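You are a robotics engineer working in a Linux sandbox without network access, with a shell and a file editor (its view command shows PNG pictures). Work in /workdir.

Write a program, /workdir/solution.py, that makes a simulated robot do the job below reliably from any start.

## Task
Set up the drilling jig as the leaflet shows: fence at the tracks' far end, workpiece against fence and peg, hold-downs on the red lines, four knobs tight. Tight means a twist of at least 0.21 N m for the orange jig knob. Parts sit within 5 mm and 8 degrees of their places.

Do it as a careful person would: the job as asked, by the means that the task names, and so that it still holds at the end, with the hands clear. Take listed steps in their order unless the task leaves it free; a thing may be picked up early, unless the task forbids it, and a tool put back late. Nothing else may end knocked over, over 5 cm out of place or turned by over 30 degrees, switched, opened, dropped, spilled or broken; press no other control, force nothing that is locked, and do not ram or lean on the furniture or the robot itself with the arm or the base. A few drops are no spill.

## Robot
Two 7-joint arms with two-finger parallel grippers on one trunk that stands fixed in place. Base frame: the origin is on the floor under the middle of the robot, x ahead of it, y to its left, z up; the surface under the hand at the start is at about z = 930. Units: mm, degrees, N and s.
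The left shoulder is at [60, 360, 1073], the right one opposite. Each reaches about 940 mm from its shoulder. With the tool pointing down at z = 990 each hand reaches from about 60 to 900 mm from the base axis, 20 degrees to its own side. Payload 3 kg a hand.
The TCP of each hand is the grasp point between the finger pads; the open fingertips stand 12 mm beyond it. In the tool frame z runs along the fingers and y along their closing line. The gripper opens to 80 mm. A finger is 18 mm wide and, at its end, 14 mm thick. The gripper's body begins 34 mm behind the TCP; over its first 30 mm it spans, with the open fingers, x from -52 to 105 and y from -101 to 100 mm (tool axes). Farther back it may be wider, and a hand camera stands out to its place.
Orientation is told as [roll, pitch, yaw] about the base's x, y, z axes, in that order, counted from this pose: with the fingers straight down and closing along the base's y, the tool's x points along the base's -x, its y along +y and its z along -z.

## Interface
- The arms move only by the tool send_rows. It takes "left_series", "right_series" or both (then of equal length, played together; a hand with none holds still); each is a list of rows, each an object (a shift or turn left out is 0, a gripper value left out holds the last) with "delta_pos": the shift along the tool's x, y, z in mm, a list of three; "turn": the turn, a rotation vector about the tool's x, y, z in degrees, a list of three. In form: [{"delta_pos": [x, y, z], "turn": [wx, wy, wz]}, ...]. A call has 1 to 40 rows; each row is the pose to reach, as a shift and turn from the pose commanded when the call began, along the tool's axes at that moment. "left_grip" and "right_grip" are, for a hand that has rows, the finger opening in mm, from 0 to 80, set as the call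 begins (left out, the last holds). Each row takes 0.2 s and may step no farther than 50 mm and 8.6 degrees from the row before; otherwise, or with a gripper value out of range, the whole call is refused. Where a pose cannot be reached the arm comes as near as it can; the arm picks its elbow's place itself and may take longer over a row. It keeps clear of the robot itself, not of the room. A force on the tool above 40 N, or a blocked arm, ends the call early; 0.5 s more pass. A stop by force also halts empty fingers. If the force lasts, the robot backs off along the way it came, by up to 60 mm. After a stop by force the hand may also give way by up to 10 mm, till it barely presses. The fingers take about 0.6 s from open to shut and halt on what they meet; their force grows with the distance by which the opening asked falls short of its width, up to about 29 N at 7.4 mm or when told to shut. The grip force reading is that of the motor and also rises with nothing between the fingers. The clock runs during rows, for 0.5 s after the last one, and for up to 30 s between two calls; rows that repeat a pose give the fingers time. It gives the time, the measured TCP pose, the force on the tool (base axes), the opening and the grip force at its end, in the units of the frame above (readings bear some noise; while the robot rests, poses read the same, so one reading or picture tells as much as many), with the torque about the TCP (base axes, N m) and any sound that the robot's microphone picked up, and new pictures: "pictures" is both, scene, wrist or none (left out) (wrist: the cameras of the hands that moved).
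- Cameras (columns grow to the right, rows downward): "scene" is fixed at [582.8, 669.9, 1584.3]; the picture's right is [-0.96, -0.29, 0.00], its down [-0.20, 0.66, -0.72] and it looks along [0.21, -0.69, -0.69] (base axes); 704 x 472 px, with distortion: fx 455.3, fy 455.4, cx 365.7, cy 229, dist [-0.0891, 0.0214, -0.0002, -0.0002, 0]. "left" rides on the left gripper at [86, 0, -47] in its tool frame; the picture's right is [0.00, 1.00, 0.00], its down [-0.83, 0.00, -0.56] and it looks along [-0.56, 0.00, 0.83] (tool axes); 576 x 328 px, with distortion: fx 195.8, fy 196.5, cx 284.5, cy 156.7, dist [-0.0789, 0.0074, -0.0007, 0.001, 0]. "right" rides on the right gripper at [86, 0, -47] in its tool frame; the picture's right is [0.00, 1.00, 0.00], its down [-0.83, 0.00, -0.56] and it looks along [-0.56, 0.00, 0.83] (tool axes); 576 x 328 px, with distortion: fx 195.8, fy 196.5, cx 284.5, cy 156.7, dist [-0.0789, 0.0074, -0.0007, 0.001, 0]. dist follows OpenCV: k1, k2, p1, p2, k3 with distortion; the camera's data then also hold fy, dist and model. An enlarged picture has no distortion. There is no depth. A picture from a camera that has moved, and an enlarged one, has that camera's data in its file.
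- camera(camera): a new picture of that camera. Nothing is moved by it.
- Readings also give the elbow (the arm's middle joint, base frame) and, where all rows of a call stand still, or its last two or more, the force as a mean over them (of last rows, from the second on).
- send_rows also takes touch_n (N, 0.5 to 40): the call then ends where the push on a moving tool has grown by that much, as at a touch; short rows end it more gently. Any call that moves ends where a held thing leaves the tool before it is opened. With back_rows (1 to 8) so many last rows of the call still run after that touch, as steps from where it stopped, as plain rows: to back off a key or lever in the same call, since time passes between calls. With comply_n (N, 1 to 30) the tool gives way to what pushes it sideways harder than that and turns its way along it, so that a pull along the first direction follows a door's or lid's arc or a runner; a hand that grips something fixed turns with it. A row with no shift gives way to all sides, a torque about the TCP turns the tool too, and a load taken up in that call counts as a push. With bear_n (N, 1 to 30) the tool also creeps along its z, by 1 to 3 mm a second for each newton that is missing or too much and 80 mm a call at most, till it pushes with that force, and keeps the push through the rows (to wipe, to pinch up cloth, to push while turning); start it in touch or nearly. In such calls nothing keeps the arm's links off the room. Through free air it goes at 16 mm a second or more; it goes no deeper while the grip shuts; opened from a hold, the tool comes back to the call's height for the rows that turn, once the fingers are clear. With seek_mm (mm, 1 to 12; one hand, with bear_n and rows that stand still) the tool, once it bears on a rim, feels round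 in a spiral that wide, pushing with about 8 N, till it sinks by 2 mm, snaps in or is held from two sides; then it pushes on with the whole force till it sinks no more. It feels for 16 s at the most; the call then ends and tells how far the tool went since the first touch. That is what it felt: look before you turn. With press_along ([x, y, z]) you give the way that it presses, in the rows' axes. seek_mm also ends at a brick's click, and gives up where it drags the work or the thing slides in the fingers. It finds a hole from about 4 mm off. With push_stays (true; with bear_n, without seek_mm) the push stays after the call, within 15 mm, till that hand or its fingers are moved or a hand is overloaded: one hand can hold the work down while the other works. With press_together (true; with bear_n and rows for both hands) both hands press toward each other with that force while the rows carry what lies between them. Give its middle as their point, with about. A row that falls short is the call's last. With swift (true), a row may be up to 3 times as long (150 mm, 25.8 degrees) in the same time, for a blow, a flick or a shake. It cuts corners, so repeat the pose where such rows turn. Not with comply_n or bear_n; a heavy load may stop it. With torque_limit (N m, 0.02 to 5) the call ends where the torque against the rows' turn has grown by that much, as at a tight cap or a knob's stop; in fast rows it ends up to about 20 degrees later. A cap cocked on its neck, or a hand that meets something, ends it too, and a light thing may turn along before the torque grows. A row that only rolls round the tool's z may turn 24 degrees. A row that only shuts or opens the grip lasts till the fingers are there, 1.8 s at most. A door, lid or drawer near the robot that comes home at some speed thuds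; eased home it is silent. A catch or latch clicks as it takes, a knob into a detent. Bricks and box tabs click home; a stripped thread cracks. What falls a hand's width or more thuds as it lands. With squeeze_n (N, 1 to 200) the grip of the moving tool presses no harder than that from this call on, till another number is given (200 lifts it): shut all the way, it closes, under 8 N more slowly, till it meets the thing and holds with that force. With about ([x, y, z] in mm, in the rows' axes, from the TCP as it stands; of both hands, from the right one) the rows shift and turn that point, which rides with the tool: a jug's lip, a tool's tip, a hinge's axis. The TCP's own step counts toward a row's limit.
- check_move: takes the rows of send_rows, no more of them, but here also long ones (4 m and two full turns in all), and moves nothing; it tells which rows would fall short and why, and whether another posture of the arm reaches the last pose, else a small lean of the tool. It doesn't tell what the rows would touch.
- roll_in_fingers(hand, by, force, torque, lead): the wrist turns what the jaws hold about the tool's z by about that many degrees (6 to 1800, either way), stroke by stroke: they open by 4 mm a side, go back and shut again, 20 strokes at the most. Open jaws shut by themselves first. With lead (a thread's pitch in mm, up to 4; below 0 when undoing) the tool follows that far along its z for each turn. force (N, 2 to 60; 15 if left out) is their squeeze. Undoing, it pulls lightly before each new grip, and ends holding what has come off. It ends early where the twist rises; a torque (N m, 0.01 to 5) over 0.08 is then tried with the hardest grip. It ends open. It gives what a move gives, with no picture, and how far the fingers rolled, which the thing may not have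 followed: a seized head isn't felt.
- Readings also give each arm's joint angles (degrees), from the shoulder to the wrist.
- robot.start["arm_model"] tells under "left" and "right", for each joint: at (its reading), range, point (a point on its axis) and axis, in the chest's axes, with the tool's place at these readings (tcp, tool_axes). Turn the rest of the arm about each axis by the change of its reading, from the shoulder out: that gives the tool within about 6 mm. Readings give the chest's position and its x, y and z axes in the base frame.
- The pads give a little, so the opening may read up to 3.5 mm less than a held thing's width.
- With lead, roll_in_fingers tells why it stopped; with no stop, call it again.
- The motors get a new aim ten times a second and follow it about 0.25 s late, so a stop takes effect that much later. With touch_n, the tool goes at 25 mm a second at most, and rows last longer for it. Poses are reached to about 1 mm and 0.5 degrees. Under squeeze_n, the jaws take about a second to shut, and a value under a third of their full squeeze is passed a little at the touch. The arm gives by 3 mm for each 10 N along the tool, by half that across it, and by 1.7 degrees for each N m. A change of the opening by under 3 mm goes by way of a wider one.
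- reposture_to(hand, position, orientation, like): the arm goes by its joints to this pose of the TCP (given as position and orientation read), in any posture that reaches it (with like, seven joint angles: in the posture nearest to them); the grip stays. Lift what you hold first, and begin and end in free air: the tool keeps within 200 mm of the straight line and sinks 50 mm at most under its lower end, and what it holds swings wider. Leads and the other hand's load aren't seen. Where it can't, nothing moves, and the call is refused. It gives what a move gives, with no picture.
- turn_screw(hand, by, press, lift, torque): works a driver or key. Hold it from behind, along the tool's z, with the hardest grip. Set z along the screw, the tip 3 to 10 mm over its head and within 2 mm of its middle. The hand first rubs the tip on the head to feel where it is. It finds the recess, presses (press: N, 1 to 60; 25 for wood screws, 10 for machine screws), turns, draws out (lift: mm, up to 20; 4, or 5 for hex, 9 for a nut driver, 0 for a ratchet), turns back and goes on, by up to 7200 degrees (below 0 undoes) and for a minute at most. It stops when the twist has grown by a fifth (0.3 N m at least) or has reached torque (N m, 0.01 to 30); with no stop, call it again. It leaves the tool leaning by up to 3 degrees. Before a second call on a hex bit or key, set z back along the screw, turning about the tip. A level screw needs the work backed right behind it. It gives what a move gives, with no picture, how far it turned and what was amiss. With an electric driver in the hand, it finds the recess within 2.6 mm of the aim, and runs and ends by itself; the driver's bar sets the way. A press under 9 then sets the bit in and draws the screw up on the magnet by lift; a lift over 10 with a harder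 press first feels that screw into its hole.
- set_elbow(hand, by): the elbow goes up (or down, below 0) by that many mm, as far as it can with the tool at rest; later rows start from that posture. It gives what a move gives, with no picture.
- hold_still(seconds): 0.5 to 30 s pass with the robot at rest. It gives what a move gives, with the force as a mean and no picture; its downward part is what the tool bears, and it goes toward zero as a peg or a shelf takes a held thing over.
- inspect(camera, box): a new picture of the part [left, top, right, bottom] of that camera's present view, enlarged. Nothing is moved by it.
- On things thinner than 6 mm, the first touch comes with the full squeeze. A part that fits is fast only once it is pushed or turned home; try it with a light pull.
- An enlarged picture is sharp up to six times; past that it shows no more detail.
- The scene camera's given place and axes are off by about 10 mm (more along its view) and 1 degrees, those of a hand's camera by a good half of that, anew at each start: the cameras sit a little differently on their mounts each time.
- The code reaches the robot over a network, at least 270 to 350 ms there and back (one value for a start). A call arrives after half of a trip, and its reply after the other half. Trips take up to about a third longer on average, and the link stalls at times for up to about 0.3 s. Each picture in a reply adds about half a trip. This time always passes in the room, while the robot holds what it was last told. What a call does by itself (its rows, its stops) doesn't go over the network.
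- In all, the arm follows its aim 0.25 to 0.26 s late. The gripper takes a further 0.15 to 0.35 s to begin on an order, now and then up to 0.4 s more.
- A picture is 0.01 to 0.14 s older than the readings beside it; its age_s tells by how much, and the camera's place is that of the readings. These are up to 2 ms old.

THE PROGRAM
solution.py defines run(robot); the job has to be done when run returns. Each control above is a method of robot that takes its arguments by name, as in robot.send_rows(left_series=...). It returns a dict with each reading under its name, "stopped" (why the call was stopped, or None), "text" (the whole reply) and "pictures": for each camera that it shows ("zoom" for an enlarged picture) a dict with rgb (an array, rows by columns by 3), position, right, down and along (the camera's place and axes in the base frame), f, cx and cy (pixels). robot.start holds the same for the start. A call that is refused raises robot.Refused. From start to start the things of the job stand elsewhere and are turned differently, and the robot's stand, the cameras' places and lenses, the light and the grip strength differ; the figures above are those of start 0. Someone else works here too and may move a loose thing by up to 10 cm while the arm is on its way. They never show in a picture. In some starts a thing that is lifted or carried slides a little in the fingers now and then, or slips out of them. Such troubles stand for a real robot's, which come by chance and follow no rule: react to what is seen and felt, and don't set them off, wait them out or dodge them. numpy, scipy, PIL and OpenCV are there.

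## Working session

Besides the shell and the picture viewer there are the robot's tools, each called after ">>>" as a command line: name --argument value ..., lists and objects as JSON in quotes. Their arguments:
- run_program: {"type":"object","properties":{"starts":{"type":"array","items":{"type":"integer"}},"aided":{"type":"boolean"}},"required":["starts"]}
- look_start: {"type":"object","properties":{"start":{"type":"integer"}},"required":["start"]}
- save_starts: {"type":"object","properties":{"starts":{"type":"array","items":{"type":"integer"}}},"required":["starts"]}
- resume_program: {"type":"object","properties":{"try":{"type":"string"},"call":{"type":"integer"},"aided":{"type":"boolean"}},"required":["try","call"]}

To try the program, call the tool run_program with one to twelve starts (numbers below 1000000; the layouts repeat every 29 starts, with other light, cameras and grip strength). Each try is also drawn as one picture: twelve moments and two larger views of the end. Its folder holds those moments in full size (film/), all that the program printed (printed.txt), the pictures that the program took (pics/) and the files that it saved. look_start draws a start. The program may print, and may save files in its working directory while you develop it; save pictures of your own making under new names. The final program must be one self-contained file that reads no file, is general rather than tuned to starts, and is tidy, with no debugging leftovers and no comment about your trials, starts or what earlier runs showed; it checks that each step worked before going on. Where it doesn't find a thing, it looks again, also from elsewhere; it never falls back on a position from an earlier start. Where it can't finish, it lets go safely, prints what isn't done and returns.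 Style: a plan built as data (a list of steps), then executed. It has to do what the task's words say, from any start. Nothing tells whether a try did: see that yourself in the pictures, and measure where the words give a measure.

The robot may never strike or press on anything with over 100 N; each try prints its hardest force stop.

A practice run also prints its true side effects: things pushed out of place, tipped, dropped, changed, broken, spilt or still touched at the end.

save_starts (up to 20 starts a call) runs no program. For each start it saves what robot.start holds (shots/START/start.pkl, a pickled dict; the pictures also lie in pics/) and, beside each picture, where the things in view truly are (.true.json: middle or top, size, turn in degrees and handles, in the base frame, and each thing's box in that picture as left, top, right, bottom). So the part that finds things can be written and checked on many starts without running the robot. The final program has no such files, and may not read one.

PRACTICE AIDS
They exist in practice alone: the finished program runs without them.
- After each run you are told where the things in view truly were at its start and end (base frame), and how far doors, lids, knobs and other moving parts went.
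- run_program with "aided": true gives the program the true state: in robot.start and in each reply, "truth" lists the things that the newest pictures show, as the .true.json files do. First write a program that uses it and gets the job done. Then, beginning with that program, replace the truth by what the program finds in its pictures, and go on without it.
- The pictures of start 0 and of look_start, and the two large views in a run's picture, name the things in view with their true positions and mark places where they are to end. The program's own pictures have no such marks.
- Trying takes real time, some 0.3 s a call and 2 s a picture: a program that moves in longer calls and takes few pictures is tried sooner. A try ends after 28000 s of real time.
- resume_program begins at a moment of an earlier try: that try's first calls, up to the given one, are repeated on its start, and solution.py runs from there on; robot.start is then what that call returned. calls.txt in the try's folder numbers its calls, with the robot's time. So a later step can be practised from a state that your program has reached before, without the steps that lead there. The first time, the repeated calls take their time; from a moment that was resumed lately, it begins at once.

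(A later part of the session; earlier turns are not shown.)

```bash
cd /workdir && cat src/e_hand.py src/f_cell.py
```

```text
# ---------------------------------------------------------------- moving

DOWN = np.diag([-1., 1, -1, 1])     # the tool with its fingers straight down, closing along the base's y
WIDE_OPEN = 80
FULL_REACH = 711                    # from the shoulder to the wrist, short of a straight elbow
CEILING = 1135                      # the hand stays under what hangs over the bench


def tool_pose(settings):
    """The tool's pose from its place, its twist about the vertical and its lean toward x and y."""
    x, y, z, twist, lean_x, lean_y = settings
    return shift(x, y, z) @ turn((lean_y, -lean_x, 0)) @ turn(twist * Z) @ DOWN


def between(a, b, mm, degrees):
    """Even steps from pose a to pose b, without a."""
    step = difference(a, b)
    count = int(max(distance(a, b) / (mm, degrees))) + 1
    return [moved(a, step * (k + 1) / count) for k in range(count)]


class Hand:
    """One arm with its gripper and camera. aim is the pose last commanded, at the one last read."""

    def __init__(self, robot, name, side):
        self.robot, self.name, self.side = robot, name, side
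        self.shoulder = np.array([60, 360 * side, 1073])
        self.rest = tool_pose((400, 420 * side, 1120, 0, 0, 0))
        self.lens = {key: robot.start['pictures'][name][key] for key in ('f', 'cx', 'cy', 'dist')}
        self.mount, self.cast = MOUNT, np.float32([.1, .12])
        self.load = self.held = None        # the thing in the fingers, and its pose in the tool's frame
        self.read(robot.start)
        self.aim = self.at

    def read(self, reply):
        position, angles, self.gap, force, moment = (
            np.array(reply[f'{self.name}_{key}'], float)[()]
            for key in ('position', 'orientation', 'finger_gap', 'force', 'moment'))
        self.at = shift(position) @ turn(Rotation.from_euler('xyz', angles, degrees=True).as_rotvec(degrees=True)) @ DOWN
        self.force, self.moment = force, moment

    def posture(self, tools):
        """For tool poses: the wrist's place from the shoulder, the arm's bearing and the hand's spin on the arm."""
        axis = tools[..., :3, 2]
        arm = place_of(tools) - 207 * axis - self.shoulder
        wrist = arm - 88 * unit(arm - dot(arm, axis)[..., None] * axis)
        twist = np.degrees(np.arctan2(-tools[..., 1, 0] - tools[..., 0, 1], tools[..., 1, 1] - tools[..., 0, 0]))
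        bearing = heading(arm) - 45 * self.side
        return wrist, bearing, wrap(twist - bearing)

    def settings(self, tool):
        """The reverse of tool_pose, with the twist that the wrist can take."""
        _, bearing, spin = self.posture(tool)
        return np.r_[place_of(tool), bearing + spin, unit(tool[:2, 2]) * lean_of(tool)]

    def strain(self, tools):
        """What tool poses cost the arm; infinite where it can't take them."""
        wrist, _, spin = self.posture(tools)
        reach, lean = np.linalg.norm(wrist, axis=-1), lean_of(tools)
        sideways = np.degrees(abs(dot(np.cross(Z, unit(wrist)), tools[..., :3, 2])))
        spare = 152 - .4 * sideways - abs(spin)
        costs = (lean / 20) ** 2 + (sideways / 30) ** 2 + np.maximum(reach - 700, 0) / 5 + (spin / 130) ** 4
        return np.where((tools[..., 2, 2] < -.4) & (reach <= FULL_REACH) & (spare >= 0), costs, np.inf)

    def costs(self, ground, tools, gaps):
        """Strain and crowding together."""
        costs = self.strain(tools)
        able = np.isfinite(costs)
        able[able] = ground.above(self.posture(tools[able])[0] + self.shoulder, 14) > 68
        costs[~able] = np.inf
        costs[able] += ground.crowding(tools[able], np.broadcast_to(gaps, able.shape)[able])
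        return costs

    def within_reach(self, tool):
        """The pose drawn toward the shoulder as far as needed."""
        for _ in range(4):
            wrist = self.posture(tool)[0]
            tool = shift(-unit(wrist * (1, 1, 0)) * max(np.linalg.norm(wrist) - FULL_REACH - 1, 0)) @ tool
        return tool

    def sweep(self, a, b, mm, degrees):
        """Reachable poses from settings a to settings b, without a."""
        count = int(max(np.linalg.norm((b - a).reshape(2, 3), axis=1) / (mm, degrees))) + 1
        return [self.within_reach(tool_pose(settings)) for settings in np.linspace(a, b, count + 1)[1:]]

    def rows(self, poses):
        steps = [difference(self.aim, pose).tolist() for pose in poses]
        return {f'{self.name}_series': [dict(delta_pos=step[:3], turn=step[3:]) for step in steps]}

    def can_take(self, poses):
        """Ask the robot whether the arm gets through these poses."""
        stops = [self.settings(pose) for pose in (self.aim, *poses)]
        way = [pose for a, b in zip(stops, stops[1:]) for pose in self.sweep(a, b, 300, 50)]
        try:
            return 'fall short' not in self.robot.check_move(**self.rows(way[:40]))['text']
        except self.robot.Refused:
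            return True

    def follow(self, poses, gap=None, **options):
        """Send the poses as rows; True if a touch or a torque ended the move."""
        if gap is not None:
            options[f'{self.name}_grip'] = float(min(gap, WIDE_OPEN))
        for first in range(0, len(poses), 40):
            reply = self.robot.send_rows(**self.rows(poses[first:first + 40]), **options)
            self.read(reply)
            self.aim = poses[first:first + 40][-1]
            off = distance(self.aim, self.at)
            if reply['stopped'] or (off > (5, 2)).any():
                self.aim = self.at
            if self.load and self.gap < 3:
                raise Trouble(f'the {self.load.kind} slipped out of the fingers')
            if reply['stopped'] and 'as much as was asked' in reply['stopped']:
                return True
            if reply['stopped'] or (off > (15, 6)).any():
                raise Trouble(f'the {self.name} hand did not get there: {reply["stopped"]}')
        return False

    def slide(self, goal, mm=20, **options):
        """Go straight, at mm a row."""
        return self.follow(between(self.aim, goal, mm, 8), **options)

    def settle(self, goal, tolerance=(.45, .2)):
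        """Take up what the joints' friction leaves of a move."""
        for _ in range(4):
            if (distance(self.at, goal) < tolerance).all():
                break
            self.follow(between(self.aim, moved(self.aim, .8 * difference(self.at, goal)), 2, 1))
        self.aim = self.at

    def set_fingers(self, gap):
        self.follow([self.aim], gap)

    def headroom(self, ground, tools, gap):
        """How high the hand and its load are over the ground near them."""
        points = [finger_points(tools, np.full(len(tools), gap)), apply(tools, BODY)]
        if self.load:
            points.append(apply(tools @ self.held, self.load.shape.edges[::2, 0]))
        return ground.above(np.concatenate(points, 1), 12).min(1)

    def travel(self, ground, goal, gap=None):
        """Go up, across as low as is safe, and down."""
        start, end = self.settings(self.aim), self.settings(goal)
        way = np.array([self.aim, *self.sweep(start, end, 35, 7.5)])
        for _ in range(2):
            need = way[:, 2, 3] + 12 - self.headroom(ground, way, max(self.gap, gap or 0))
            need = maximum_filter1d(need, 3)
            need = np.minimum(np.maximum.accumulate(need), np.maximum.accumulate(need[::-1])[::-1])
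            lifts = np.maximum(np.minimum(need, CEILING) - way[:, 2, 3], 0)
            way = np.array([self.within_reach(shift(lift * Z) @ tool) for lift, tool in zip(lifts, way)])
        across = [pose for a, b in zip(way, way[1:]) for pose in between(a, b, 48, 8.4)]
        up, down = self.sweep(start, self.settings(way[0]), 18, 8), self.sweep(self.settings(way[-1]), end, 18, 8)
        if gap is not None and len(up) > 1:
            self.follow(up)
            up = []
        self.follow(up + across + down, gap)

    def look(self, point=None, size=None):
        """The camera's whole picture, or size mm of it round a point."""
        whole = np.array([576, 328])
        box = np.r_[0, 0, whole]
        if point is not None:
            seen = apply(inverse(self.at @ self.mount), point[None])[0]
            flat = seen[:2] / max(seen[2], 20)
            square = min(flat @ flat, 3)
            bent = flat * (1 + self.lens['dist'][0] * square + self.lens['dist'][1] * square ** 2)
            half = np.clip(size * self.lens['f'] / max(seen[2], 20) * np.hypot(1, flat[1]) / whole[1], .17, 1) * whole / 2
            centre = np.clip(self.lens['f'] * bent + (self.lens['cx'], self.lens['cy']), half, whole - half)
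            box = np.r_[centre - half, centre + half]
        return View(self.robot.inspect(camera=self.name, box=box.round().astype(int).tolist())['pictures']['zoom'], self)


# ---------------------------------------------------------------- knowing where things are

FOUND = .42     # the least score of a fit that is believed
# Hand places in the table's frame for the left hand, mirrored for the right: x, y, z, twist, lean.
CALIBRATION_STATIONS = [((-110, -70, 112, 0, 0, 0), [(30, -100, 0), (-80, -100, 0), (-80, 100, 0)]),
                        ((-30, 150, 110, -95, 0, 0), [(50, 90, 0), (-80, 100, 0)]),
                        ((40, 10, 122, -185, 22, 0), [(50, 90, 0), (50, -100, 0)])]
SURVEY_STATIONS = [[(-1, (40, 30, 140, -180, 25, 0)), (-1, (60, 290, 150, -180, 25, 0)), (-1, (-130, 290, 150, -180, 25, 0)),
                    (1, (-190, 30, 150, -180, 25, 0)), (1, (-130, 290, 150, -180, 25, 0)), (1, (60, 290, 150, -180, 25, 0))],
                   [(side, (x, y, 125, -165, 25, 0)) for side in (1, -1)
                    for x, y in ((90, 90), (90, 220), (60, 400), (-60, 450), (-60, 240), (-190, 430), (-200, 170), (-70, 60))]]


@dataclass(eq=False)
class Thing:
    kind: str
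    pose: np.ndarray
    views: list     # pictures that show it where it lies
    score: float

    @property
    def shape(self):
        return KINDS[self.kind].shape

    @property
    def middle(self):
        return apply(self.pose, self.shape.middle[None])[0]


class Cell:
    """The two hands and what is known of the table and the parts."""

    def __init__(self, robot):
        self.hands = {1: Hand(robot, 'left', 1), -1: Hand(robot, 'right', -1)}
        self.table = shift(730, 0, 930 - BENCH)
        self.base = self.board = None
        self.things, self.fitted = [], {}       # fitted: the thing in the jig for each step's name
        self.anchor_board()

    def anchor_board(self):
        self.board = (board_shape(), self.table)
        self.base = Ground(self.table[2, 3] + BENCH, [self.board, *bounds(self.table)]).grown(0)

    def loose(self, kind):
        return [thing for thing in self.things if thing.kind == kind and thing not in self.fitted.values()]

    def missing(self, kind):
        return KINDS[kind].count - sum(thing.kind == kind for thing in self.things)

    def forget(self, thing):
        self.things = [other for other in self.things if other is not thing]
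        self.fitted = {name: other for name, other in self.fitted.items() if other is not thing}

    def parts(self, without=None):
        """Shapes and poses of the things that are not in a hand."""
        away = [without, *(hand.load for hand in self.hands.values())]
        return [(thing.shape, thing.pose) for thing in self.things if thing not in away]

    def pieces(self, without=None, near=None):
        """The table and the parts, or only those near a point."""
        parts = self.parts(without)
        if near is not None:
            parts = [(shape, pose) for shape, pose in parts
                     if np.linalg.norm(apply(pose, shape.edges[::9, 0]) - near, axis=1).min() < 130]
        return [(TABLE, self.table), *parts]

    def ground(self, without=None):
        return Ground(self.base, self.pieces(without))

    def go(self, hand, goal, gap=None):
        """Bring a hand to a pose, the other one out of the way first."""
        ground, other = self.ground(), self.hands[-hand.side]
        if distance(other.aim, other.rest)[0] > 30:
            other.travel(ground, other.rest)
        hand.travel(ground, goal, gap)

    def visit(self, side, station):
        hand = self.hands[side]
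        self.go(hand, hand.within_reach(self.table @ tool_pose(np.multiply(station, (1, side, 1, side, 1, side)))), WIDE_OPEN)
        return hand

    # ---- the table

    def find_table(self):
        """Find the table roughly, first from where the hands are."""
        poses = [self.table @ turn(yaw * Z) for yaw in span(24, 4)]
        for station, side in itertools.product([None, (-200, 100, 155, 0, 0, 0), (-60, 120, 155, -180, 25, 0)], self.hands):
            view = (self.visit(side, station) if station else self.hands[side]).look()
            for _, pose in search(view, TABLE, poses, grid(span(160, 6), span(200, 6), [0]), 6)[:2]:
                pose, score = fit([view], TABLE, pose, (30, 30, 20, 1, 1, 5), (12, 8, 6, 4, 3, 2))
                if score > FOUND:
                    self.table = shift(*pose[:2, 3], self.table[2, 3]) @ turn(heading(pose[:, 0]) * Z)
                    return self.anchor_board()
        raise Trouble('the table is not in sight')

    def calibrate_cameras(self):
        """Feel how high the table is, and look at it from three sides with each hand."""
        self.table[2, 3] = self.feel_table(self.hands[1])
        wide, close = [], []
        for side, hand in self.hands.items():
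            hues = []
            for station, marks in CALIBRATION_STATIONS:
                wide.append(self.visit(side, station).look())
                pixels = wide[-1].project(apply(self.table, grid(span(80, 20), span(60, 20), [0])))[0]
                hues.append(sample(wide[-1].colour, pixels[wide[-1].shows(pixels)])[:, 1:])
                close += [hand.look(point, 110) for point in apply(self.table, np.array(marks) * (1, side, 1))]
            hand.cast = np.median(np.concatenate(hues), 0)
            for view in wide + close:
                view.maps.clear()
        self.table, _ = calibrate(wide + close, self.table, (16, 12, 8, 6, 4, 3, 2, 1.2))
        self.table, scores = calibrate(close, self.table, (2, 1.2, 1, 1))
        if np.median(scores) < FOUND:
            raise Trouble('the pictures of the table do not agree')
        self.anchor_board()

    def feel_table(self, hand):
        over = self.table @ tool_pose((-50, 0, 22, 0, 0, 0))
        self.go(hand, over, 0)
        if not hand.slide(shift(-25 * Z) @ over, 1, touch_n=3):
            raise Trouble('the table is not where it was seen')
        return hand.at[2, 3] - 12.3

    def refit_table(self, view):
        """The table stands free, so it is measured again before it is relied on."""
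        pose, score = fit([view], TABLE, self.table, (2, 2, .01, .01, .01, .5), (6, 4, 3, 2, 1.2, 1, 1), self.parts())
        if score < FOUND / 2:
            raise Trouble('the table is not where it was')
        for thing in self.fitted.values():
            thing.pose = pose @ inverse(self.table) @ thing.pose
        self.table = pose

    # ---- the parts

    def survey(self, kinds=KINDS):
        """Look round the bench for parts; where some are still missing, again from nearer."""
        for thorough, stations in enumerate(SURVEY_STATIONS):
            for side, station in stations:
                if not any(self.missing(kind) for kind in kinds) and (thorough or kinds is not KINDS):
                    return
                self.scan(self.visit(side, station), kinds)

    def scan(self, hand, kinds):
        """Enlarge each patch of a part's colour that isn't known yet, and try the part's outline on it."""
        wide, eye = hand.look(), place_of(hand.at @ hand.mount)
        for kind in (kind for kind in KINDS if kind in kinds):
            size, ground = KINDS[kind].size, self.ground()
            places = blobs(wide, kind, [(MARKINGS, self.table), (wide.gripper, wide.tool), *self.parts()], ground)
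            places = [place for place in places if unit(eye - place)[2] > .64 and on_bench(apply(inverse(self.table), place[None])[0])]
            for place in places[:self.missing(kind) + 2]:
                if any(shape.depth(apply(inverse(pose), place[None]))[0] > -3 for shape, pose in self.parts()):
                    continue
                view = hand.look(place, size + 40)
                pose, score = locate(kind, [view], place, 10 + size / 5, ground, self.pieces(near=place))
                if score > FOUND:
                    self.enter(Thing(kind, pose, [view], score))

    def enter(self, new):
        """Add a thing; of two in one place, and of too many, the worst seen one goes."""
        self.things.append(new)
        rivals = [thing for kind in KINDS for thing in self.loose(kind)
                  if np.linalg.norm(thing.middle - new.middle) < 10 + (thing.kind == new.kind) * KINDS[kind].size / 8]
        if len(rivals) > 1 or self.missing(new.kind) < 0:
            self.forget(min(rivals if len(rivals) > 1 else self.loose(new.kind), key=lambda thing: thing.score))

    def vantage(self, hand, ground, point, range_, near):
        """The cost and the tool pose of a good look at a point, with little turning from the pose near."""
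        tools = []
        for twist, lean in grid(span(180, 30), (0, 15, 30)):
            tool = turn((hand.settings(near)[3] + twist) * Z) @ DOWN @ turn(lean * Y)
            tools.append(hand.within_reach(shift(point - place_of(tool @ hand.mount @ shift(range_ * Z))) @ tool))
        lifts = np.maximum(12 - hand.headroom(ground, np.array(tools), WIDE_OPEN), 0)
        tools = np.array([shift(lift * Z) @ tool for lift, tool in zip(lifts, tools)])
        cameras = tools @ hand.mount
        sights = place_of(cameras) - point
        slant, aside = (np.degrees(np.arccos(np.clip(dot(unit(sights), axis), -1, 1))) for axis in (Z, -cameras[:, :3, 2]))
        blocked = (ground.above(point + sights[:, None] * np.linspace(.1, .6, 26)[:, None], 2) < 0).any(1)
        turns = np.array([abs(hand.settings(tool)[3] - hand.settings(near)[3]) for tool in tools])
        costs = hand.strain(shift(-Z) @ tools) + turns / 40 + 15 * blocked + np.linalg.norm(sights, axis=1) / 15
        costs += (slant / 28) ** 3 + (aside / 20) ** 2 + 1000 * (tools[:, 2, 3] > CEILING)
        return costs.min(), tools[costs.argmin()]

    def view_of(self, point, size, thing=None, hand=None, near=None):
        """Go and take an enlarged picture of a point, with the better hand if none is named."""
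        ground, options = self.ground(thing), []
        for each in [hand] if hand else self.hands.values():
            cost, tool = self.vantage(each, ground, point, max(140, size * .55), each.aim if near is None else near)
            options.append((cost + 4 * (distance(each.aim, each.rest)[0] < 30), tool, each))
        _, tool, hand = min(options, key=lambda option: option[0])
        self.go(hand, hand.within_reach(tool), WIDE_OPEN)
        return hand.look(point, size)

    def relocate(self, thing, hand=None, near=None):
        """Measure a loose thing from nearby; if it is gone, forget it and look round from there."""
        kind, size = thing.kind, KINDS[thing.kind].size
        view = self.view_of(thing.middle, size + 30, thing, hand, near)
        place = (thing.middle, 8 + size / 10, self.ground(thing), self.pieces(thing, thing.middle))
        pose, score = locate(kind, [view], *place)
        if score < FOUND:
            self.forget(thing)
            self.scan(view.hand, [kind])
            return False
        if thing.views:
            joint, agreed = locate(kind, [view, thing.views[0]], *place)
            pose = joint if agreed > .8 * score else pose
        if kind == 'fence':
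            holes = [view.hand.look(point, 100) for point in apply(pose, grid([0], (-105, 105), [25]))]
            pose, _ = fit(holes, thing.shape, pose, RESTING, (2, 1.2, .8, .7), place[3])
        thing.pose, thing.views, thing.score = pose, [view], score
        return True

    def measure(self, thing):
        """Measure a thing in the jig, and the table with it; if it isn't there, forget it."""
        top = apply(thing.pose, thing.shape.corners)[:, 2].max()
        point = np.r_[thing.middle[:2], max(top - 10, thing.middle[2])]
        view = self.view_of(point, KINDS[thing.kind].size + 15, thing)
        self.refit_table(view.hand.look(point, 220))
        others = self.pieces(thing, point)
        starts = search(view, thing.shape, [thing.pose], grid(span(12, 1.5), span(6, 1.5), [0]), 1.5, others)
        fits = [fit([view], thing.shape, pose, RESTING / (2, 2, 1, 1, 1, 2), (3, 2, 1.2, .8, .7, .7), others)
                for pose in (thing.pose, *(pose for _, pose in starts))]
        pose, thing.score = max(fits, key=lambda result: result[1])
        if thing.score < FOUND:
            self.forget(thing)
            raise Trouble(f'the {thing.kind} is not where it was put')
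        thing.pose, thing.views = pose, [view]

    def check_load(self, hand):
        """Measure how the thing sits in the fingers, where it may have slid."""
        thing, pose = hand.load, hand.at @ hand.held
        closing = hand.at[:3, 1]
        frame = hand.at.copy()
        frame[:3, 2] = unit(pose[:3, 2] - closing * (pose[:3, 2] @ closing) + .01 * frame[:3, 2])
        frame[:3, 0] = np.cross(closing, frame[:3, 2])
        view = hand.look(apply(pose, thing.shape.middle[None])[0], KINDS[thing.kind].size + 25)
        spread = (2, .3, 2, .3, 4, 10 if thing.kind == 'bolt' else .3)
        pose, score = fit([view], thing.shape, pose, spread, (5, 4, 3, 2, 1.2, .8, .7, .7), frame=frame)
        hand.held = inverse(hand.at) @ pose
        return score
```

```bash
cd /workdir; for f in dev/hooks.py dev/build.py dev/tails/survey.py dev/rp.py dev/t9.py dev/truth.py; do echo "#### $f"; cat $f; done
```

```text
#### dev/hooks.py


# ---- DEV HOOKS
import pickle, time, traceback, copy, os
np.set_printoptions(precision=2, suppress=True, linewidth=200)
NM={'stop peg':'peg','walnut jig fence':'fence','cherry workpiece':'work','hold-down arm':'hold','track bolt':'bolt','orange jig knob':'knob','drill table':'table'}
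class Rec:
    """Records the calls."""
    def __init__(s, robot, n=0):
        s.robot, s.start, s.Refused, s.n, s.clock, s.truth = robot, robot.start, robot.Refused, n, 0, []
        s.f = open('replies.pkl', 'wb'); pickle.dump(('start', {}, robot.start), s.f); s.log = open('log.txt', 'w'); s.t0=time.time()
    def say(s, *a):
        print(f'[{s.n} {s.clock:.0f}s]', *a, file=s.log, flush=True)
    def __getattr__(s, name):
        if name.startswith('__'): raise AttributeError(name)
        def call(**k):
            try: r = getattr(s.robot, name)(**k)
            except s.Refused as e:
                s.say('REFUSED', name, e); pickle.dump((name, k, str(e)), s.f); s.n += 1; raise
            s.n += 1; s.clock = r.get('clock', s.clock); s.last = r
            if 'truth' in r: s.truth = r['truth']['things'] if isinstance(r['truth'], dict) else r['truth']
            q = dict(r); q['pictures'] = {c: {**p, 'rgb': None} for c, p in r.get('pictures', {}).items()}
            pickle.dump((name, k, q), s.f); s.f.flush()
            if name == 'send_rows':
                h = 'left' if 'left_series' in k else 'right'
                o = {a: b for a, b in k.items() if 'series' not in a}
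                s.say(' ', h[0], len(k[h + '_series']), o or '', r[h + '_position'], r[h + '_orientation'], 'F', r[h + '_force'], 'M', r[h + '_moment'], 'g', r[h + '_finger_gap'], 'q', [round(v) for v in r[h+'_joint angles']], (r['stopped'] or '')[:150], r.get('sound', ''))
            elif name == 'check_move' and 'fall short' in r['text']: s.say('  check', r['text'][:200])
            return r
        return call
R = None
def err(kind, pose):
    c = apply(pose, KINDS[kind].shape.middle[None])[0] if kind != 'table' else place_of(pose) - 18 * Z
    t = [t for t in R.truth if NM.get(t['name']) == kind]
    out = f'{c.round(1)} yaw {heading(pose[:,0]):.1f} tilt {np.degrees(np.arccos(np.clip(pose[2,2],-1,1))):.1f}'
    if t:
        t = min(t, key=lambda t: np.linalg.norm(c - t['centre'])); out += f" ERR {(c - t['centre']).round(1)} true yaw {t['yaw']} tilt {t['tilt']}"
    return out
def hook(owner, name, after):
    f = getattr(owner, name) if owner else globals()[name]
    def g(*a, **k):
        r = f(*a, **k); after(r, *a, **k); return r
    if owner: setattr(owner, name, g)
    else: globals()[name] = g
_vi = View.__init__
def _view_init(s, picture, hand):
    _vi(s, picture, hand); s.n = R.n if R else 0
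View.__init__ = _view_init
def _vstate(s):
    d = dict(s.__dict__); d['maps'] = {}; d['light'] = (s.light - 12).astype(np.uint8); d['colour'] = None; return d
def _vset(s, d):
    s.__dict__.update(d); s.light = s.light.astype(np.float32) + 12; s.colour = np.log(s.light) @ OPPONENTS
def dump(cell, name):
    def vw(v): return dict(_vstate(v), hand=v.hand.side, gripper=None, gap=0)
    hands = {k: {a: b for a, b in h.__dict__.items() if a not in ('robot', 'load')} for k, h in cell.hands.items()}
    things = [(t.kind, t.pose, [vw(v) for v in t.views], t.score) for t in cell.things]
    fitted = {k: cell.things.index(t) for k, t in cell.fitted.items()}
    pickle.dump(dict(n=R.n, hands=hands, things=things, fitted=fitted, table=cell.table, board=cell.board[1]), open(name, 'wb'))
def restore(robot, name):
    D = pickle.load(open(name, 'rb')); cell = Cell.__new__(Cell); cell.hands = {}
    for k, d in D['hands'].items():
        h = cell.hands[k] = Hand.__new__(Hand); h.__dict__.update(d); h.robot = robot; h.load = None
    def vw(d):
        v = View.__new__(View); _vset(v, d); v.hand = cell.hands[d['hand']]; v.gripper = gripper_shape(80); return v
    cell.things = [Thing(k, p, [vw(v) for v in vs], s) for k, p, vs, s in D['things']]
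    cell.fitted = {k: cell.things[i] for k, i in D['fitted'].items()}
    cell.table = D['board']; cell.anchor_board(); cell.table = D['table']
    return cell, D['n']
hook(None, 'locate', lambda r, kind, views, *a: R and R.say('locate', kind, [v.n for v in views], f'{r[1]:.2f}', r[0] is not None and err(kind, r[0])))
hook(Cell, 'find_table', lambda r, c: R.say('table', err('table', c.table)))
hook(Cell, 'feel_table', lambda r, c, h: R.say('felt', r))
hook(None, 'calibrate', lambda r, *a: R.say('calibrate', err('table', r[0]), np.array(r[1])))
hook(Cell, 'refit_table', lambda r, c, v: R.say('refit', v.n, err('table', c.table)))
hook(Cell, 'relocate', lambda r, c, t, *a, **k: R.say('relocate', r, t.kind, f'{t.score:.2f}', err(t.kind, t.pose)))
hook(Cell, 'measure', lambda r, c, t: R.say('measure', t.kind, t.views[0].n, f'{t.score:.2f}', err(t.kind, t.pose), 'rel', place_of(inverse(c.table) @ t.pose)))
_cl = Cell.check_load
def _check_load(c, h):
    before = h.held; R.say('load before', h.load.kind, err(h.load.kind, h.at @ before)); r = _cl(c, h)
    R.say('load', h.load.kind, r, 'slid', difference(before, h.held), err(h.load.kind, h.at @ h.held), '| unfitted', err(h.load.kind, h.at @ before)); return r
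Cell.check_load = _check_load
#### dev/build.py
import sys,glob
s=''.join(open(f).read() for f in sorted(glob.glob('/workdir/src/[a-z]_*.py')))
if len(sys.argv)>1:
    s+=open('/workdir/dev/hooks.py').read()+'\n'+open(f'/workdir/dev/tails/{sys.argv[1]}.py').read()
    for kv in sys.argv[2:]: s+='\n'+kv+'\n'
compile(s,'solution.py','exec'); open('/workdir/solution.py','w').write(s); print(len(s.splitlines()),'lines')
#### dev/tails/survey.py
def run(robot):
    global R
    R = Rec(robot)
    try:
        cell = Cell(R); cell.find_table(); cell.calibrate_cameras(); t=R.clock; dump(cell,'cal.pkl'); cell.survey(); dump(cell, 'state0.pkl')
        print('missing', {k: cell.missing(k) for k in KINDS if cell.missing(k)}, round(t), round(R.clock), R.n, round(time.time()-R.t0), 'min score', min(round(t.score,2) for t in cell.things))
    except Exception:
        print(traceback.format_exc()[-900:])
#### dev/rp.py
"""Offline access to a recorded run."""
import sys,glob,pickle,os,numpy as np
from PIL import Image
src=''.join(open(f).read() for f in sorted(glob.glob('/workdir/src/[a-z]_*.py')))+open('/workdir/dev/hooks.py').read()
open('/workdir/dev/_all.py','w').write(src)
exec(compile(src,'/workdir/dev/_all.py','exec'))
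class Run:
    class Refused(Exception): pass
    def __init__(s,name):
        s.dir=f'/workdir/runs/{name}'; f=open(s.dir+'/replies.pkl','rb'); s.calls=[]
        while True:
            try: s.calls.append(pickle.load(f))
            except EOFError: break
        s.start=s.calls[0][2]; s.n0=s.start.get('n0',0); z=sorted(glob.glob(s.dir+'/pics/*_zoom.png'),key=lambda f:int(os.path.basename(f).split('_')[0]))
        ins=[i for i,c in enumerate(s.calls) if c[0]=='inspect' and not isinstance(c[2],str)]
        s.files=dict(zip(ins,z)) if not s.n0 else dict(zip(ins[::-1],z[::-1])); s.n=s.n0; s.clock=0; s.truth=[]; s.quiet=False
    def reply(s,n):
        i=n-s.n0; name,k,r=s.calls[i]
        if i in s.files: r=dict(r,pictures=dict(zoom=dict(r['pictures']['zoom'],rgb=np.array(Image.open(s.files[i]).convert('RGB')))))
        return name,k,r
    def rgb(s,n): return s.reply(n)[2]['pictures']['zoom']['rgb']
    def truth_at(s,n):
        for i in range(n-s.n0,-1,-1):
            r=s.calls[i][2]
            if isinstance(r,dict) and 'truth' in r: return r['truth']['things'] if isinstance(r['truth'],dict) else r['truth']
        return []
    def view(s,n,cell):
        name,k,r=s.reply(n); h=[h for h in cell.hands.values() if h.name==k['camera']][0]
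        for i in range(n-s.n0,-1,-1):
            if isinstance(s.calls[i][2],dict) and h.name+'_position' in s.calls[i][2]: h.read(s.calls[i][2]); break
        v=View(r['pictures']['zoom'],h); v.n=n; v.rgb=r['pictures']['zoom']['rgb']; v.box=k['box']; s.truth=s.truth_at(n); return v
    def say(s,*a):
        if not s.quiet: print(f'[{s.n}]',*a)
    def __getattr__(s,name):
        if name.startswith('__'): raise AttributeError(name)
        def call(**k):
            s.n+=1; nm,kk,r=s.reply(s.n); assert nm==name,(s.n,nm,name)
            if isinstance(r,str): raise s.Refused(r)
            s.truth=s.truth_at(s.n); return r
        return call
def use(name,state=None):
    global R
    R=Run(name)
    if state is None: return R
    cell,R.n=restore(R,f'{R.dir}/{state}.pkl'); return R,cell
def draw(v,items,k=1,others=(),text=''):
    im=cv2.resize((v.light-12).astype(np.uint8),None,fx=k,fy=k,interpolation=cv2.INTER_CUBIC)
    for sh,p in items:
        o=v.outline(sh,p,others)
        for u,w,t in zip(o.pixels,o.weight,o.tones): cv2.circle(im,tuple((((u+.5)*k-.5)*16).round().astype(int).tolist()),16,(0,255,0) if t else (255,255,0),-1,cv2.LINE_AA,4)
    cv2.putText(im,text,(4,16),0,.55,(255,0,255),2)
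    return im
def mont(ims,cols,out='/workdir/pics/a.png',k=1):
    ims=[cv2.resize(i,None,fx=k,fy=k,interpolation=cv2.INTER_AREA) if k!=1 else i for i in ims]
    w=max(i.shape[1] for i in ims); h=max(i.shape[0] for i in ims); M=np.zeros((h*((len(ims)+cols-1)//cols),w*cols,3),np.uint8)
    for j,i in enumerate(ims): M[j//cols*h:j//cols*h+i.shape[0],j%cols*w:j%cols*w+i.shape[1]]=i if i.ndim==3 else i[...,None]
    Image.fromarray(M).save(out)
if __name__=='__main__':
    r=Run(sys.argv[1]); ims=[]
    for n in sys.argv[3:]:
        im=r.rgb(int(n)).copy(); cv2.putText(im,n,(4,16),0,.6,(255,0,255),2); ims.append(im)
    mont(ims,int(sys.argv[2]),k=1 if int(sys.argv[2])<3 else .8)
#### dev/t9.py
import rp,sys,glob,truth as TR
from rp import *
for d in sorted(glob.glob(f'/workdir/runs/{sys.argv[1]}_start*'),key=lambda d:int(d.split('start')[1])):
    n=d.split('/')[-1]; r,c=use(n,'state0'); k=int(n.split('start')[1])%29; tr=TR.truth(k)
    tb=[t for t in tr if t['name']=='drill table'][0]['centre']; out=[]; E=[]
    for t in c.things:
        g=min((x for x in tr if NM.get(x['name'])==t.kind),key=lambda x:np.linalg.norm(t.middle-x['centre'])); e=t.middle-g['centre']; tl=np.degrees(np.arccos(np.clip(t.pose[2,2],-1,1)))
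        E.append(e)
        if np.linalg.norm(e)>2.5 or abs(tl-g['tilt'])>3 or t.score<.56: out.append(f"{t.kind}#{t.views[0].n} {e.round(1)} T{tl:.0f}/{g['tilt']} s{t.score:.2f}")
    L=[l for l in open(d+'/log.txt') if ' locate ' in l]; bad=[l.split('locate')[1][:18] for l in L if 'ERR' in l and np.linalg.norm(np.array(l.split('ERR [')[1].split(']')[0].split(),float))>20 and float(l.split('] ')[2].split()[0])>.33]
    print(k,(place_of(c.table)-tb-18*Z).round(2),heading(c.table[:,0]).round(2),'med',np.median(np.abs(E),0).round(1),len(L),' | '.join(out),'FALSE',bad)
#### dev/truth.py
import json,glob,numpy as np
def truth(s):
    th={}
    for f in glob.glob(f'/workdir/shots/{s}/pics/*.true.json'):
        for t in json.load(open(f))['things']:
            th[(t['name'],tuple(t['centre']))]=t
    return list(th.values())
if __name__=='__main__':
    ab={'stop peg':'P','walnut jig fence':'F','cherry workpiece':'W','hold-down arm':'H','track bolt':'B','orange jig knob':'K'}
    for s in range(29):
        T=truth(s); tb=[t for t in T if t['name']=='drill table'][0]['centre']
        out=[]
        for k in ab:
            for t in T:
                if t['name']==k:
                    c=t['centre']; out.append(f"{ab[k]}({c[0]-tb[0]:.0f},{c[1]-tb[1]:.0f},{c[2]:.0f} y{t['yaw']:.0f}"+(f" T{t['tilt']}" if t['tilt'] else '')+')')
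        print(s,tb[:2],' '.join(out))
```

View /workdir/start0/pics/000_scene.png

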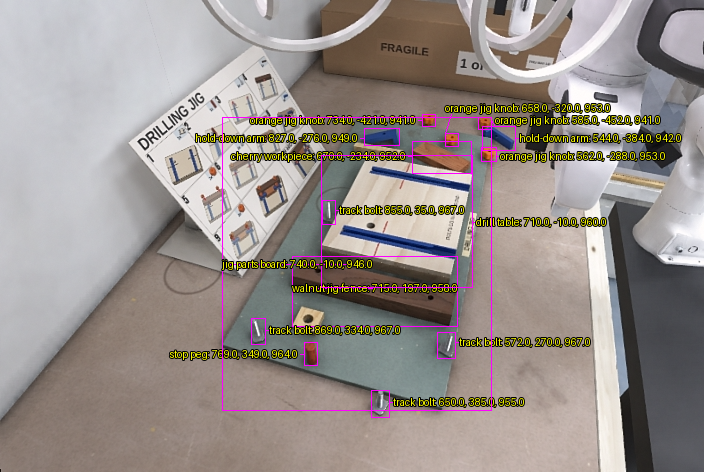

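```bash
cd /workdir && python3 dev/truth.py
```

```text
0 [710.0, -10.0] P(59,359,964 y142) F(5,207,958 y0) W(-40,-224,952 y-24) H(-166,-374,942 y-41 T90) H(117,-266,949 y-166 T16) B(-60,395,955 y-16) B(159,344,967 y39) B(-138,280,967 y-109) B(145,45,967 y-89) K(-148,-278,953 y174) K(-125,-442,941 y25) K(-52,-310,953 y-105) K(24,-411,941 y99)
1 [710.0, -60.0] P(190,300,964 y117) F(5,207,958 y0) W(-55,-209,952 y0) H(-44,-428,937 y39 T16) H(81,-265,949 y-126 T16) B(-180,183,955 y-22) B(-118,417,955 y155) B(-29,418,937 y89 T98) B(-188,295,955 y-10) K(-203,-236,941 y-170 T180) K(-170,-366,941 y168) K(-88,-314,953 y-111) K(-20,-350,953 y-180)
2 [710.0, -60.0] P(140,317,964 y-126) F(50,217,958 y179) W(-55,-209,952 y0) H(-176,-277,943 y166 T6) H(130,-316,949 y92 T16) B(132,278,967 y16) B(-154,390,955 y60) B(-191,151,955 y-96) B(51,367,967 y-146) K(-95,-285,953 y-180) K(-160,-392,941 y-124) K(44,-325,953 y-144) K(-27,-445,941 y-80)
3 [710.0, 90.0] P(100,346,964 y169) F(5,207,958 y0) W(-55,-209,952 y0) H(-100,-422,937 y-124 T16) H(125,-357,949 y142 T16) B(-38,256,967 y78) B(69,403,955 y-111) B(20,422,955 y-46) B(-131,308,967 y-51) K(-176,-290,945 y-70 T90) K(-173,-401,941 y17) K(-20,-285,953 y-180) K(-7,-422,941 y-57)
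4 [710.0, 40.0] P(132,285,964 y93) F(5,207,958 y0) W(-55,-209,952 y0) H(-183,-137,942 y-74 T90) H(-125,-421,937 y-122 T16) B(92,399,955 y11) B(-72,260,967 y111) B(178,264,967 y99) B(196,206,967 y127) K(-95,-285,953 y180) K(-73,-358,953 y3) K(68,-234,953 y-27) K(34,-336,953 y161)
5 [760.0, -10.0] P(48,260,964 y147) F(5,207,958 y0) W(-55,-209,952 y0) H(15,-427,937 y-64 T16) H(-167,-196,943 y117 T6) B(-28,419,955 y170) B(-162,131,955 y-17) B(-181,236,955 y10) B(-188,308,955 y10) K(-111,-288,953 y-6) K(-197,-284,941 y154 T180) K(-47,-271,953 y-174) K(30,-326,953 y-123)
6 [710.0, 40.0] P(148,352,964 y-125) F(5,207,958 y0) W(-55,-209,952 y0) H(-180,-114,937 y91 T16) H(146,-327,949 y72 T16) B(-7,425,938 y-6 T101) B(-52,396,955 y8) B(194,193,967 y53) B(199,147,967 y39) K(-82,-268,953 y-2) K(-118,-346,953 y48) K(55,-292,953 y1) K(66,-362,953 y158)
7 [710.0, 40.0] P(179,322,964 y39) F(5,207,958 y0) W(-55,-209,952 y0) H(100,-226,958 y-128) H(75,-420,937 y153 T16) B(-187,305,955 y-115) B(133,337,967 y135) B(-166,67,955 y106) B(-121,282,967 y-34) K(-175,-247,941 y103) K(-121,-314,953 y150) K(2,-298,953 y73) K(-62,-408,941 y-87)
8 [710.0, 40.0] P(83,394,952 y167) F(15,231,958 y1) W(-55,-209,952 y0) H(55,-224,955 y109 T34) H(140,-241,958 y-90) B(5,355,967 y85) B(82,336,967 y-76) B(151,38,967 y-108) B(-38,393,955 y22) K(-201,-290,941 y175 T180) K(-87,-393,941 y82) K(-43,-275,953 y-44) K(26,-416,941 y36)
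9 [710.0, -10.0] P(54,268,964 y-129) F(25,200,958 y5) W(-55,-209,952 y0) H(80,-241,958 y-90) H(22,-408,937 y-16 T16) B(61,393,955 y23) B(-130,299,967 y103) B(112,368,967 y-98) B(166,295,967 y167) K(-95,-319,953 y-28) K(-99,-449,941 y14) K(34,-300,953 y-5) K(-40,-426,941 y-158)
10 [710.0, 40.0] P(167,269,964 y-27) F(5,207,958 y0) W(-55,-209,952 y0) H(111,-383,950 y-144 T90) H(70,-300,949 y21 T16) B(-197,12,937 y-6 T98) B(68,342,967 y22) B(-148,337,967 y124) B(-97,420,955 y-53) K(-95,-285,953 y-180) K(-164,-311,945 y79 T90) K(-42,-274,953 y9) K(-46,-435,941 y-91)
11 [710.0, 90.0] P(94,348,964 y-128) F(2,248,958 y163) W(-55,-209,952 y0) H(70,-210,958 y-118) H(76,-388,943 y-78 T6) B(-147,348,967 y-50) B(-161,64,955 y-177) B(140,362,967 y-130) B(194,277,967 y83) K(-95,-285,953 y180) K(-95,-350,953 y180) K(7,-285,953 y-119) K(65,-317,953 y-84)
12 [710.0, 40.0] P(113,367,964 y-171) F(5,207,958 y0) W(-55,-209,952 y0) H(106,-212,958 y-74) H(81,-404,942 y8 T90) B(-34,316,967 y-23) B(-23,431,955 y156) B(-185,253,955 y-55) B(134,326,967 y135) K(-173,-293,941 y-131) K(-138,-432,941 y-148) K(-2,-285,953 y-111) K(-43,-363,953 y70)
13 [710.0, 40.0] P(177,333,964 y103) F(47,190,958 y1) W(-55,-209,952 y0) H(100,-191,958 y156) H(121,-353,949 y-163 T16) B(34,252,967 y100) B(134,355,967 y-37) B(164,260,967 y-66) B(-181,376,955 y-135) K(-122,-285,953 y-117) K(-90,-443,941 y-149) K(-30,-325,953 y128) K(29,-425,941 y147)
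14 [710.0, 40.0] P(135,369,964 y-79) F(-27,210,958 y-6) W(-55,-209,952 y0) H(16,-411,943 y-95 T6) H(140,-241,958 y-90) B(-31,416,955 y-45) B(-166,126,955 y-96) B(-100,388,955 y77) B(-195,356,937 y-171 T98) K(-95,-285,953 y180) K(-155,-388,945 y179 T90) K(26,-321,953 y-12) K(-56,-432,941 y14)
15 [710.0, 40.0] P(15,405,938 y10 T90) F(5,207,958 y0) W(-55,-209,952 y0) H(157,-253,949 y-134 T16) H(70,-402,942 y-174 T90) B(-134,335,967 y-4) B(-180,6,955 y161) B(-177,254,955 y94) B(-47,285,967 y-156) K(-172,-250,941 y-104) K(-181,-366,941 y11) K(5,-298,953 y88) K(-25,-408,941 y77)
16 [760.0, 90.0] P(106,338,964 y-23) F(5,207,958 y0) W(-55,-209,952 y0) H(-33,-425,937 y150 T16) H(83,-250,949 y0 T16) B(-94,421,938 y3 T101) B(-147,11,967 y44) B(177,268,967 y145) B(-184,339,955 y57) K(-147,-323,953 y109) K(-95,-350,953 y-180) K(43,-327,953 y125) K(-20,-350,953 y-180)
17 [710.0, 40.0] P(144,323,964 y178) F(5,207,958 y0) W(-55,-209,952 y0) H(101,-375,943 y-124 T6) H(110,-266,949 y95 T16) B(70,372,967 y14) B(27,294,967 y-164) B(-8,428,955 y-47) B(-166,300,955 y151) K(-176,-301,941 y-12) K(-110,-405,941 y81) K(-66,-297,953 y102) K(32,-324,953 y-170)
18 [710.0, 40.0] P(111,348,964 y-156) F(-35,212,958 y-177) W(-55,-209,952 y0) H(47,-271,949 y-8 T16) H(144,-313,949 y-70 T16) B(164,338,967 y-90) B(-178,294,955 y104) B(-167,95,955 y139) B(192,279,967 y78) K(-95,-285,953 y180) K(-75,-361,953 y67) K(-20,-285,953 y180) K(63,-392,941 y162)
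19 [710.0, 40.0] P(59,341,964 y59) F(5,207,958 y0) W(-55,-209,952 y0) H(50,-345,948 y87 T18) H(127,-271,949 y-113 T16) B(87,394,955 y107) B(-166,240,955 y-104) B(30,302,967 y-104) B(184,221,967 y-150) K(-187,-226,941 y-22) K(-176,-349,941 y-145) K(-10,-276,953 y41) K(-94,-387,943 y5 T11)
20 [710.0, -60.0] P(177,273,964 y114) F(5,207,958 y0) W(-55,-209,952 y0) H(77,-288,949 y-1 T16) H(-73,-421,937 y-88 T16) B(-176,24,955 y50) B(24,426,955 y-146) B(174,105,967 y-4) B(-59,259,967 y-104) K(-191,-268,941 y105) K(-186,-379,941 y-85) K(0,-290,953 y97) K(-97,-345,953 y45)
21 [710.0, 40.0] P(120,320,964 y-170) F(5,207,958 y0) W(-55,-209,952 y0) H(109,-223,958 y-134) H(-160,-314,943 y-129 T6) B(55,401,955 y159) B(49,290,967 y144) B(-164,398,955 y58) B(-104,350,967 y92) K(-95,-285,953 y180) K(-111,-425,941 y-24) K(41,-323,953 y14) K(-23,-421,941 y-107)
22 [760.0, 90.0] P(185,325,964 y5) F(5,207,958 y0) W(-55,-209,952 y0) H(-142,-372,944 y106 T25) H(156,-356,949 y-152 T16) B(29,412,955 y-175) B(40,275,967 y-39) B(-177,97,955 y-128) B(-26,423,955 y-158) K(-95,-285,953 y180) K(-73,-358,953 y53) K(65,-320,953 y154) K(-45,-436,941 y158)
23 [710.0, -10.0] P(62,410,938 y9 T90) F(5,207,958 y0) W(-55,-209,952 y0) H(-32,-420,937 y-47 T16) H(113,-297,949 y55 T16) B(23,389,955 y-147) B(-188,107,937 y9 T98) B(173,272,967 y47) B(-195,260,937 y179 T98) K(-132,-273,953 y178) K(-73,-314,953 y-115) K(8,-289,953 y128) K(4,-357,953 y59)
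24 [710.0, -10.0] P(70,365,964 y-164) F(5,207,958 y0) W(-55,-209,952 y0) H(-106,-345,949 y1 T16) H(67,-281,949 y141 T16) B(-31,306,967 y-29) B(-176,199,955 y-99) B(-24,369,967 y-34) B(142,333,967 y168) K(-95,-285,953 y180) K(-76,-399,941 y73) K(-24,-308,953 y146) K(56,-398,941 y136)
25 [710.0, 40.0] P(154,339,964 y-9) F(5,207,958 y0) W(-55,-209,952 y0) H(-120,-444,937 y12 T16) H(27,-358,943 y-72 T6) B(126,293,967 y16) B(48,322,967 y-94) B(146,-29,967 y-180) B(31,269,967 y154) K(-198,-309,941 y-68 T180) K(-81,-362,953 y-123) K(-20,-285,953 y180) K(-26,-450,941 y100)
26 [710.0, 40.0] P(45,369,964 y-30) F(-13,218,958 y-176) W(-55,-209,952 y0) H(129,-275,949 y-30 T16) H(82,-381,943 y-165 T6) B(170,287,967 y-59) B(128,366,967 y122) B(196,110,967 y-47) B(-140,277,967 y75) K(-168,-302,941 y101) K(-140,-409,941 y11 T180) K(-35,-324,953 y-145) K(-59,-399,941 y-92)
27 [760.0, -10.0] P(69,396,952 y-65) F(5,207,958 y0) W(-55,-209,952 y0) H(-176,-367,942 y93 T90) H(104,-331,949 y-21 T16) B(-144,307,967 y41) B(-178,129,955 y-144) B(-121,417,938 y0 T101) B(152,55,967 y39) K(-95,-285,953 y-180) K(-94,-406,945 y-11 T90) K(9,-282,953 y-81) K(86,-398,941 y90)
28 [710.0, 40.0] P(69,402,952 y166) F(5,207,958 y0) W(-55,-209,952 y0) H(-67,-463,937 y85 T16) H(-182,-387,937 y95 T16) B(35,308,967 y104) B(51,360,967 y-67) B(-46,420,938 y-2 T101) B(-190,351,938 y-91 T101) K(-187,-261,941 y-138) K(-122,-335,953 y82) K(-20,-285,953 y180) K(-20,-350,953 y180)
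```

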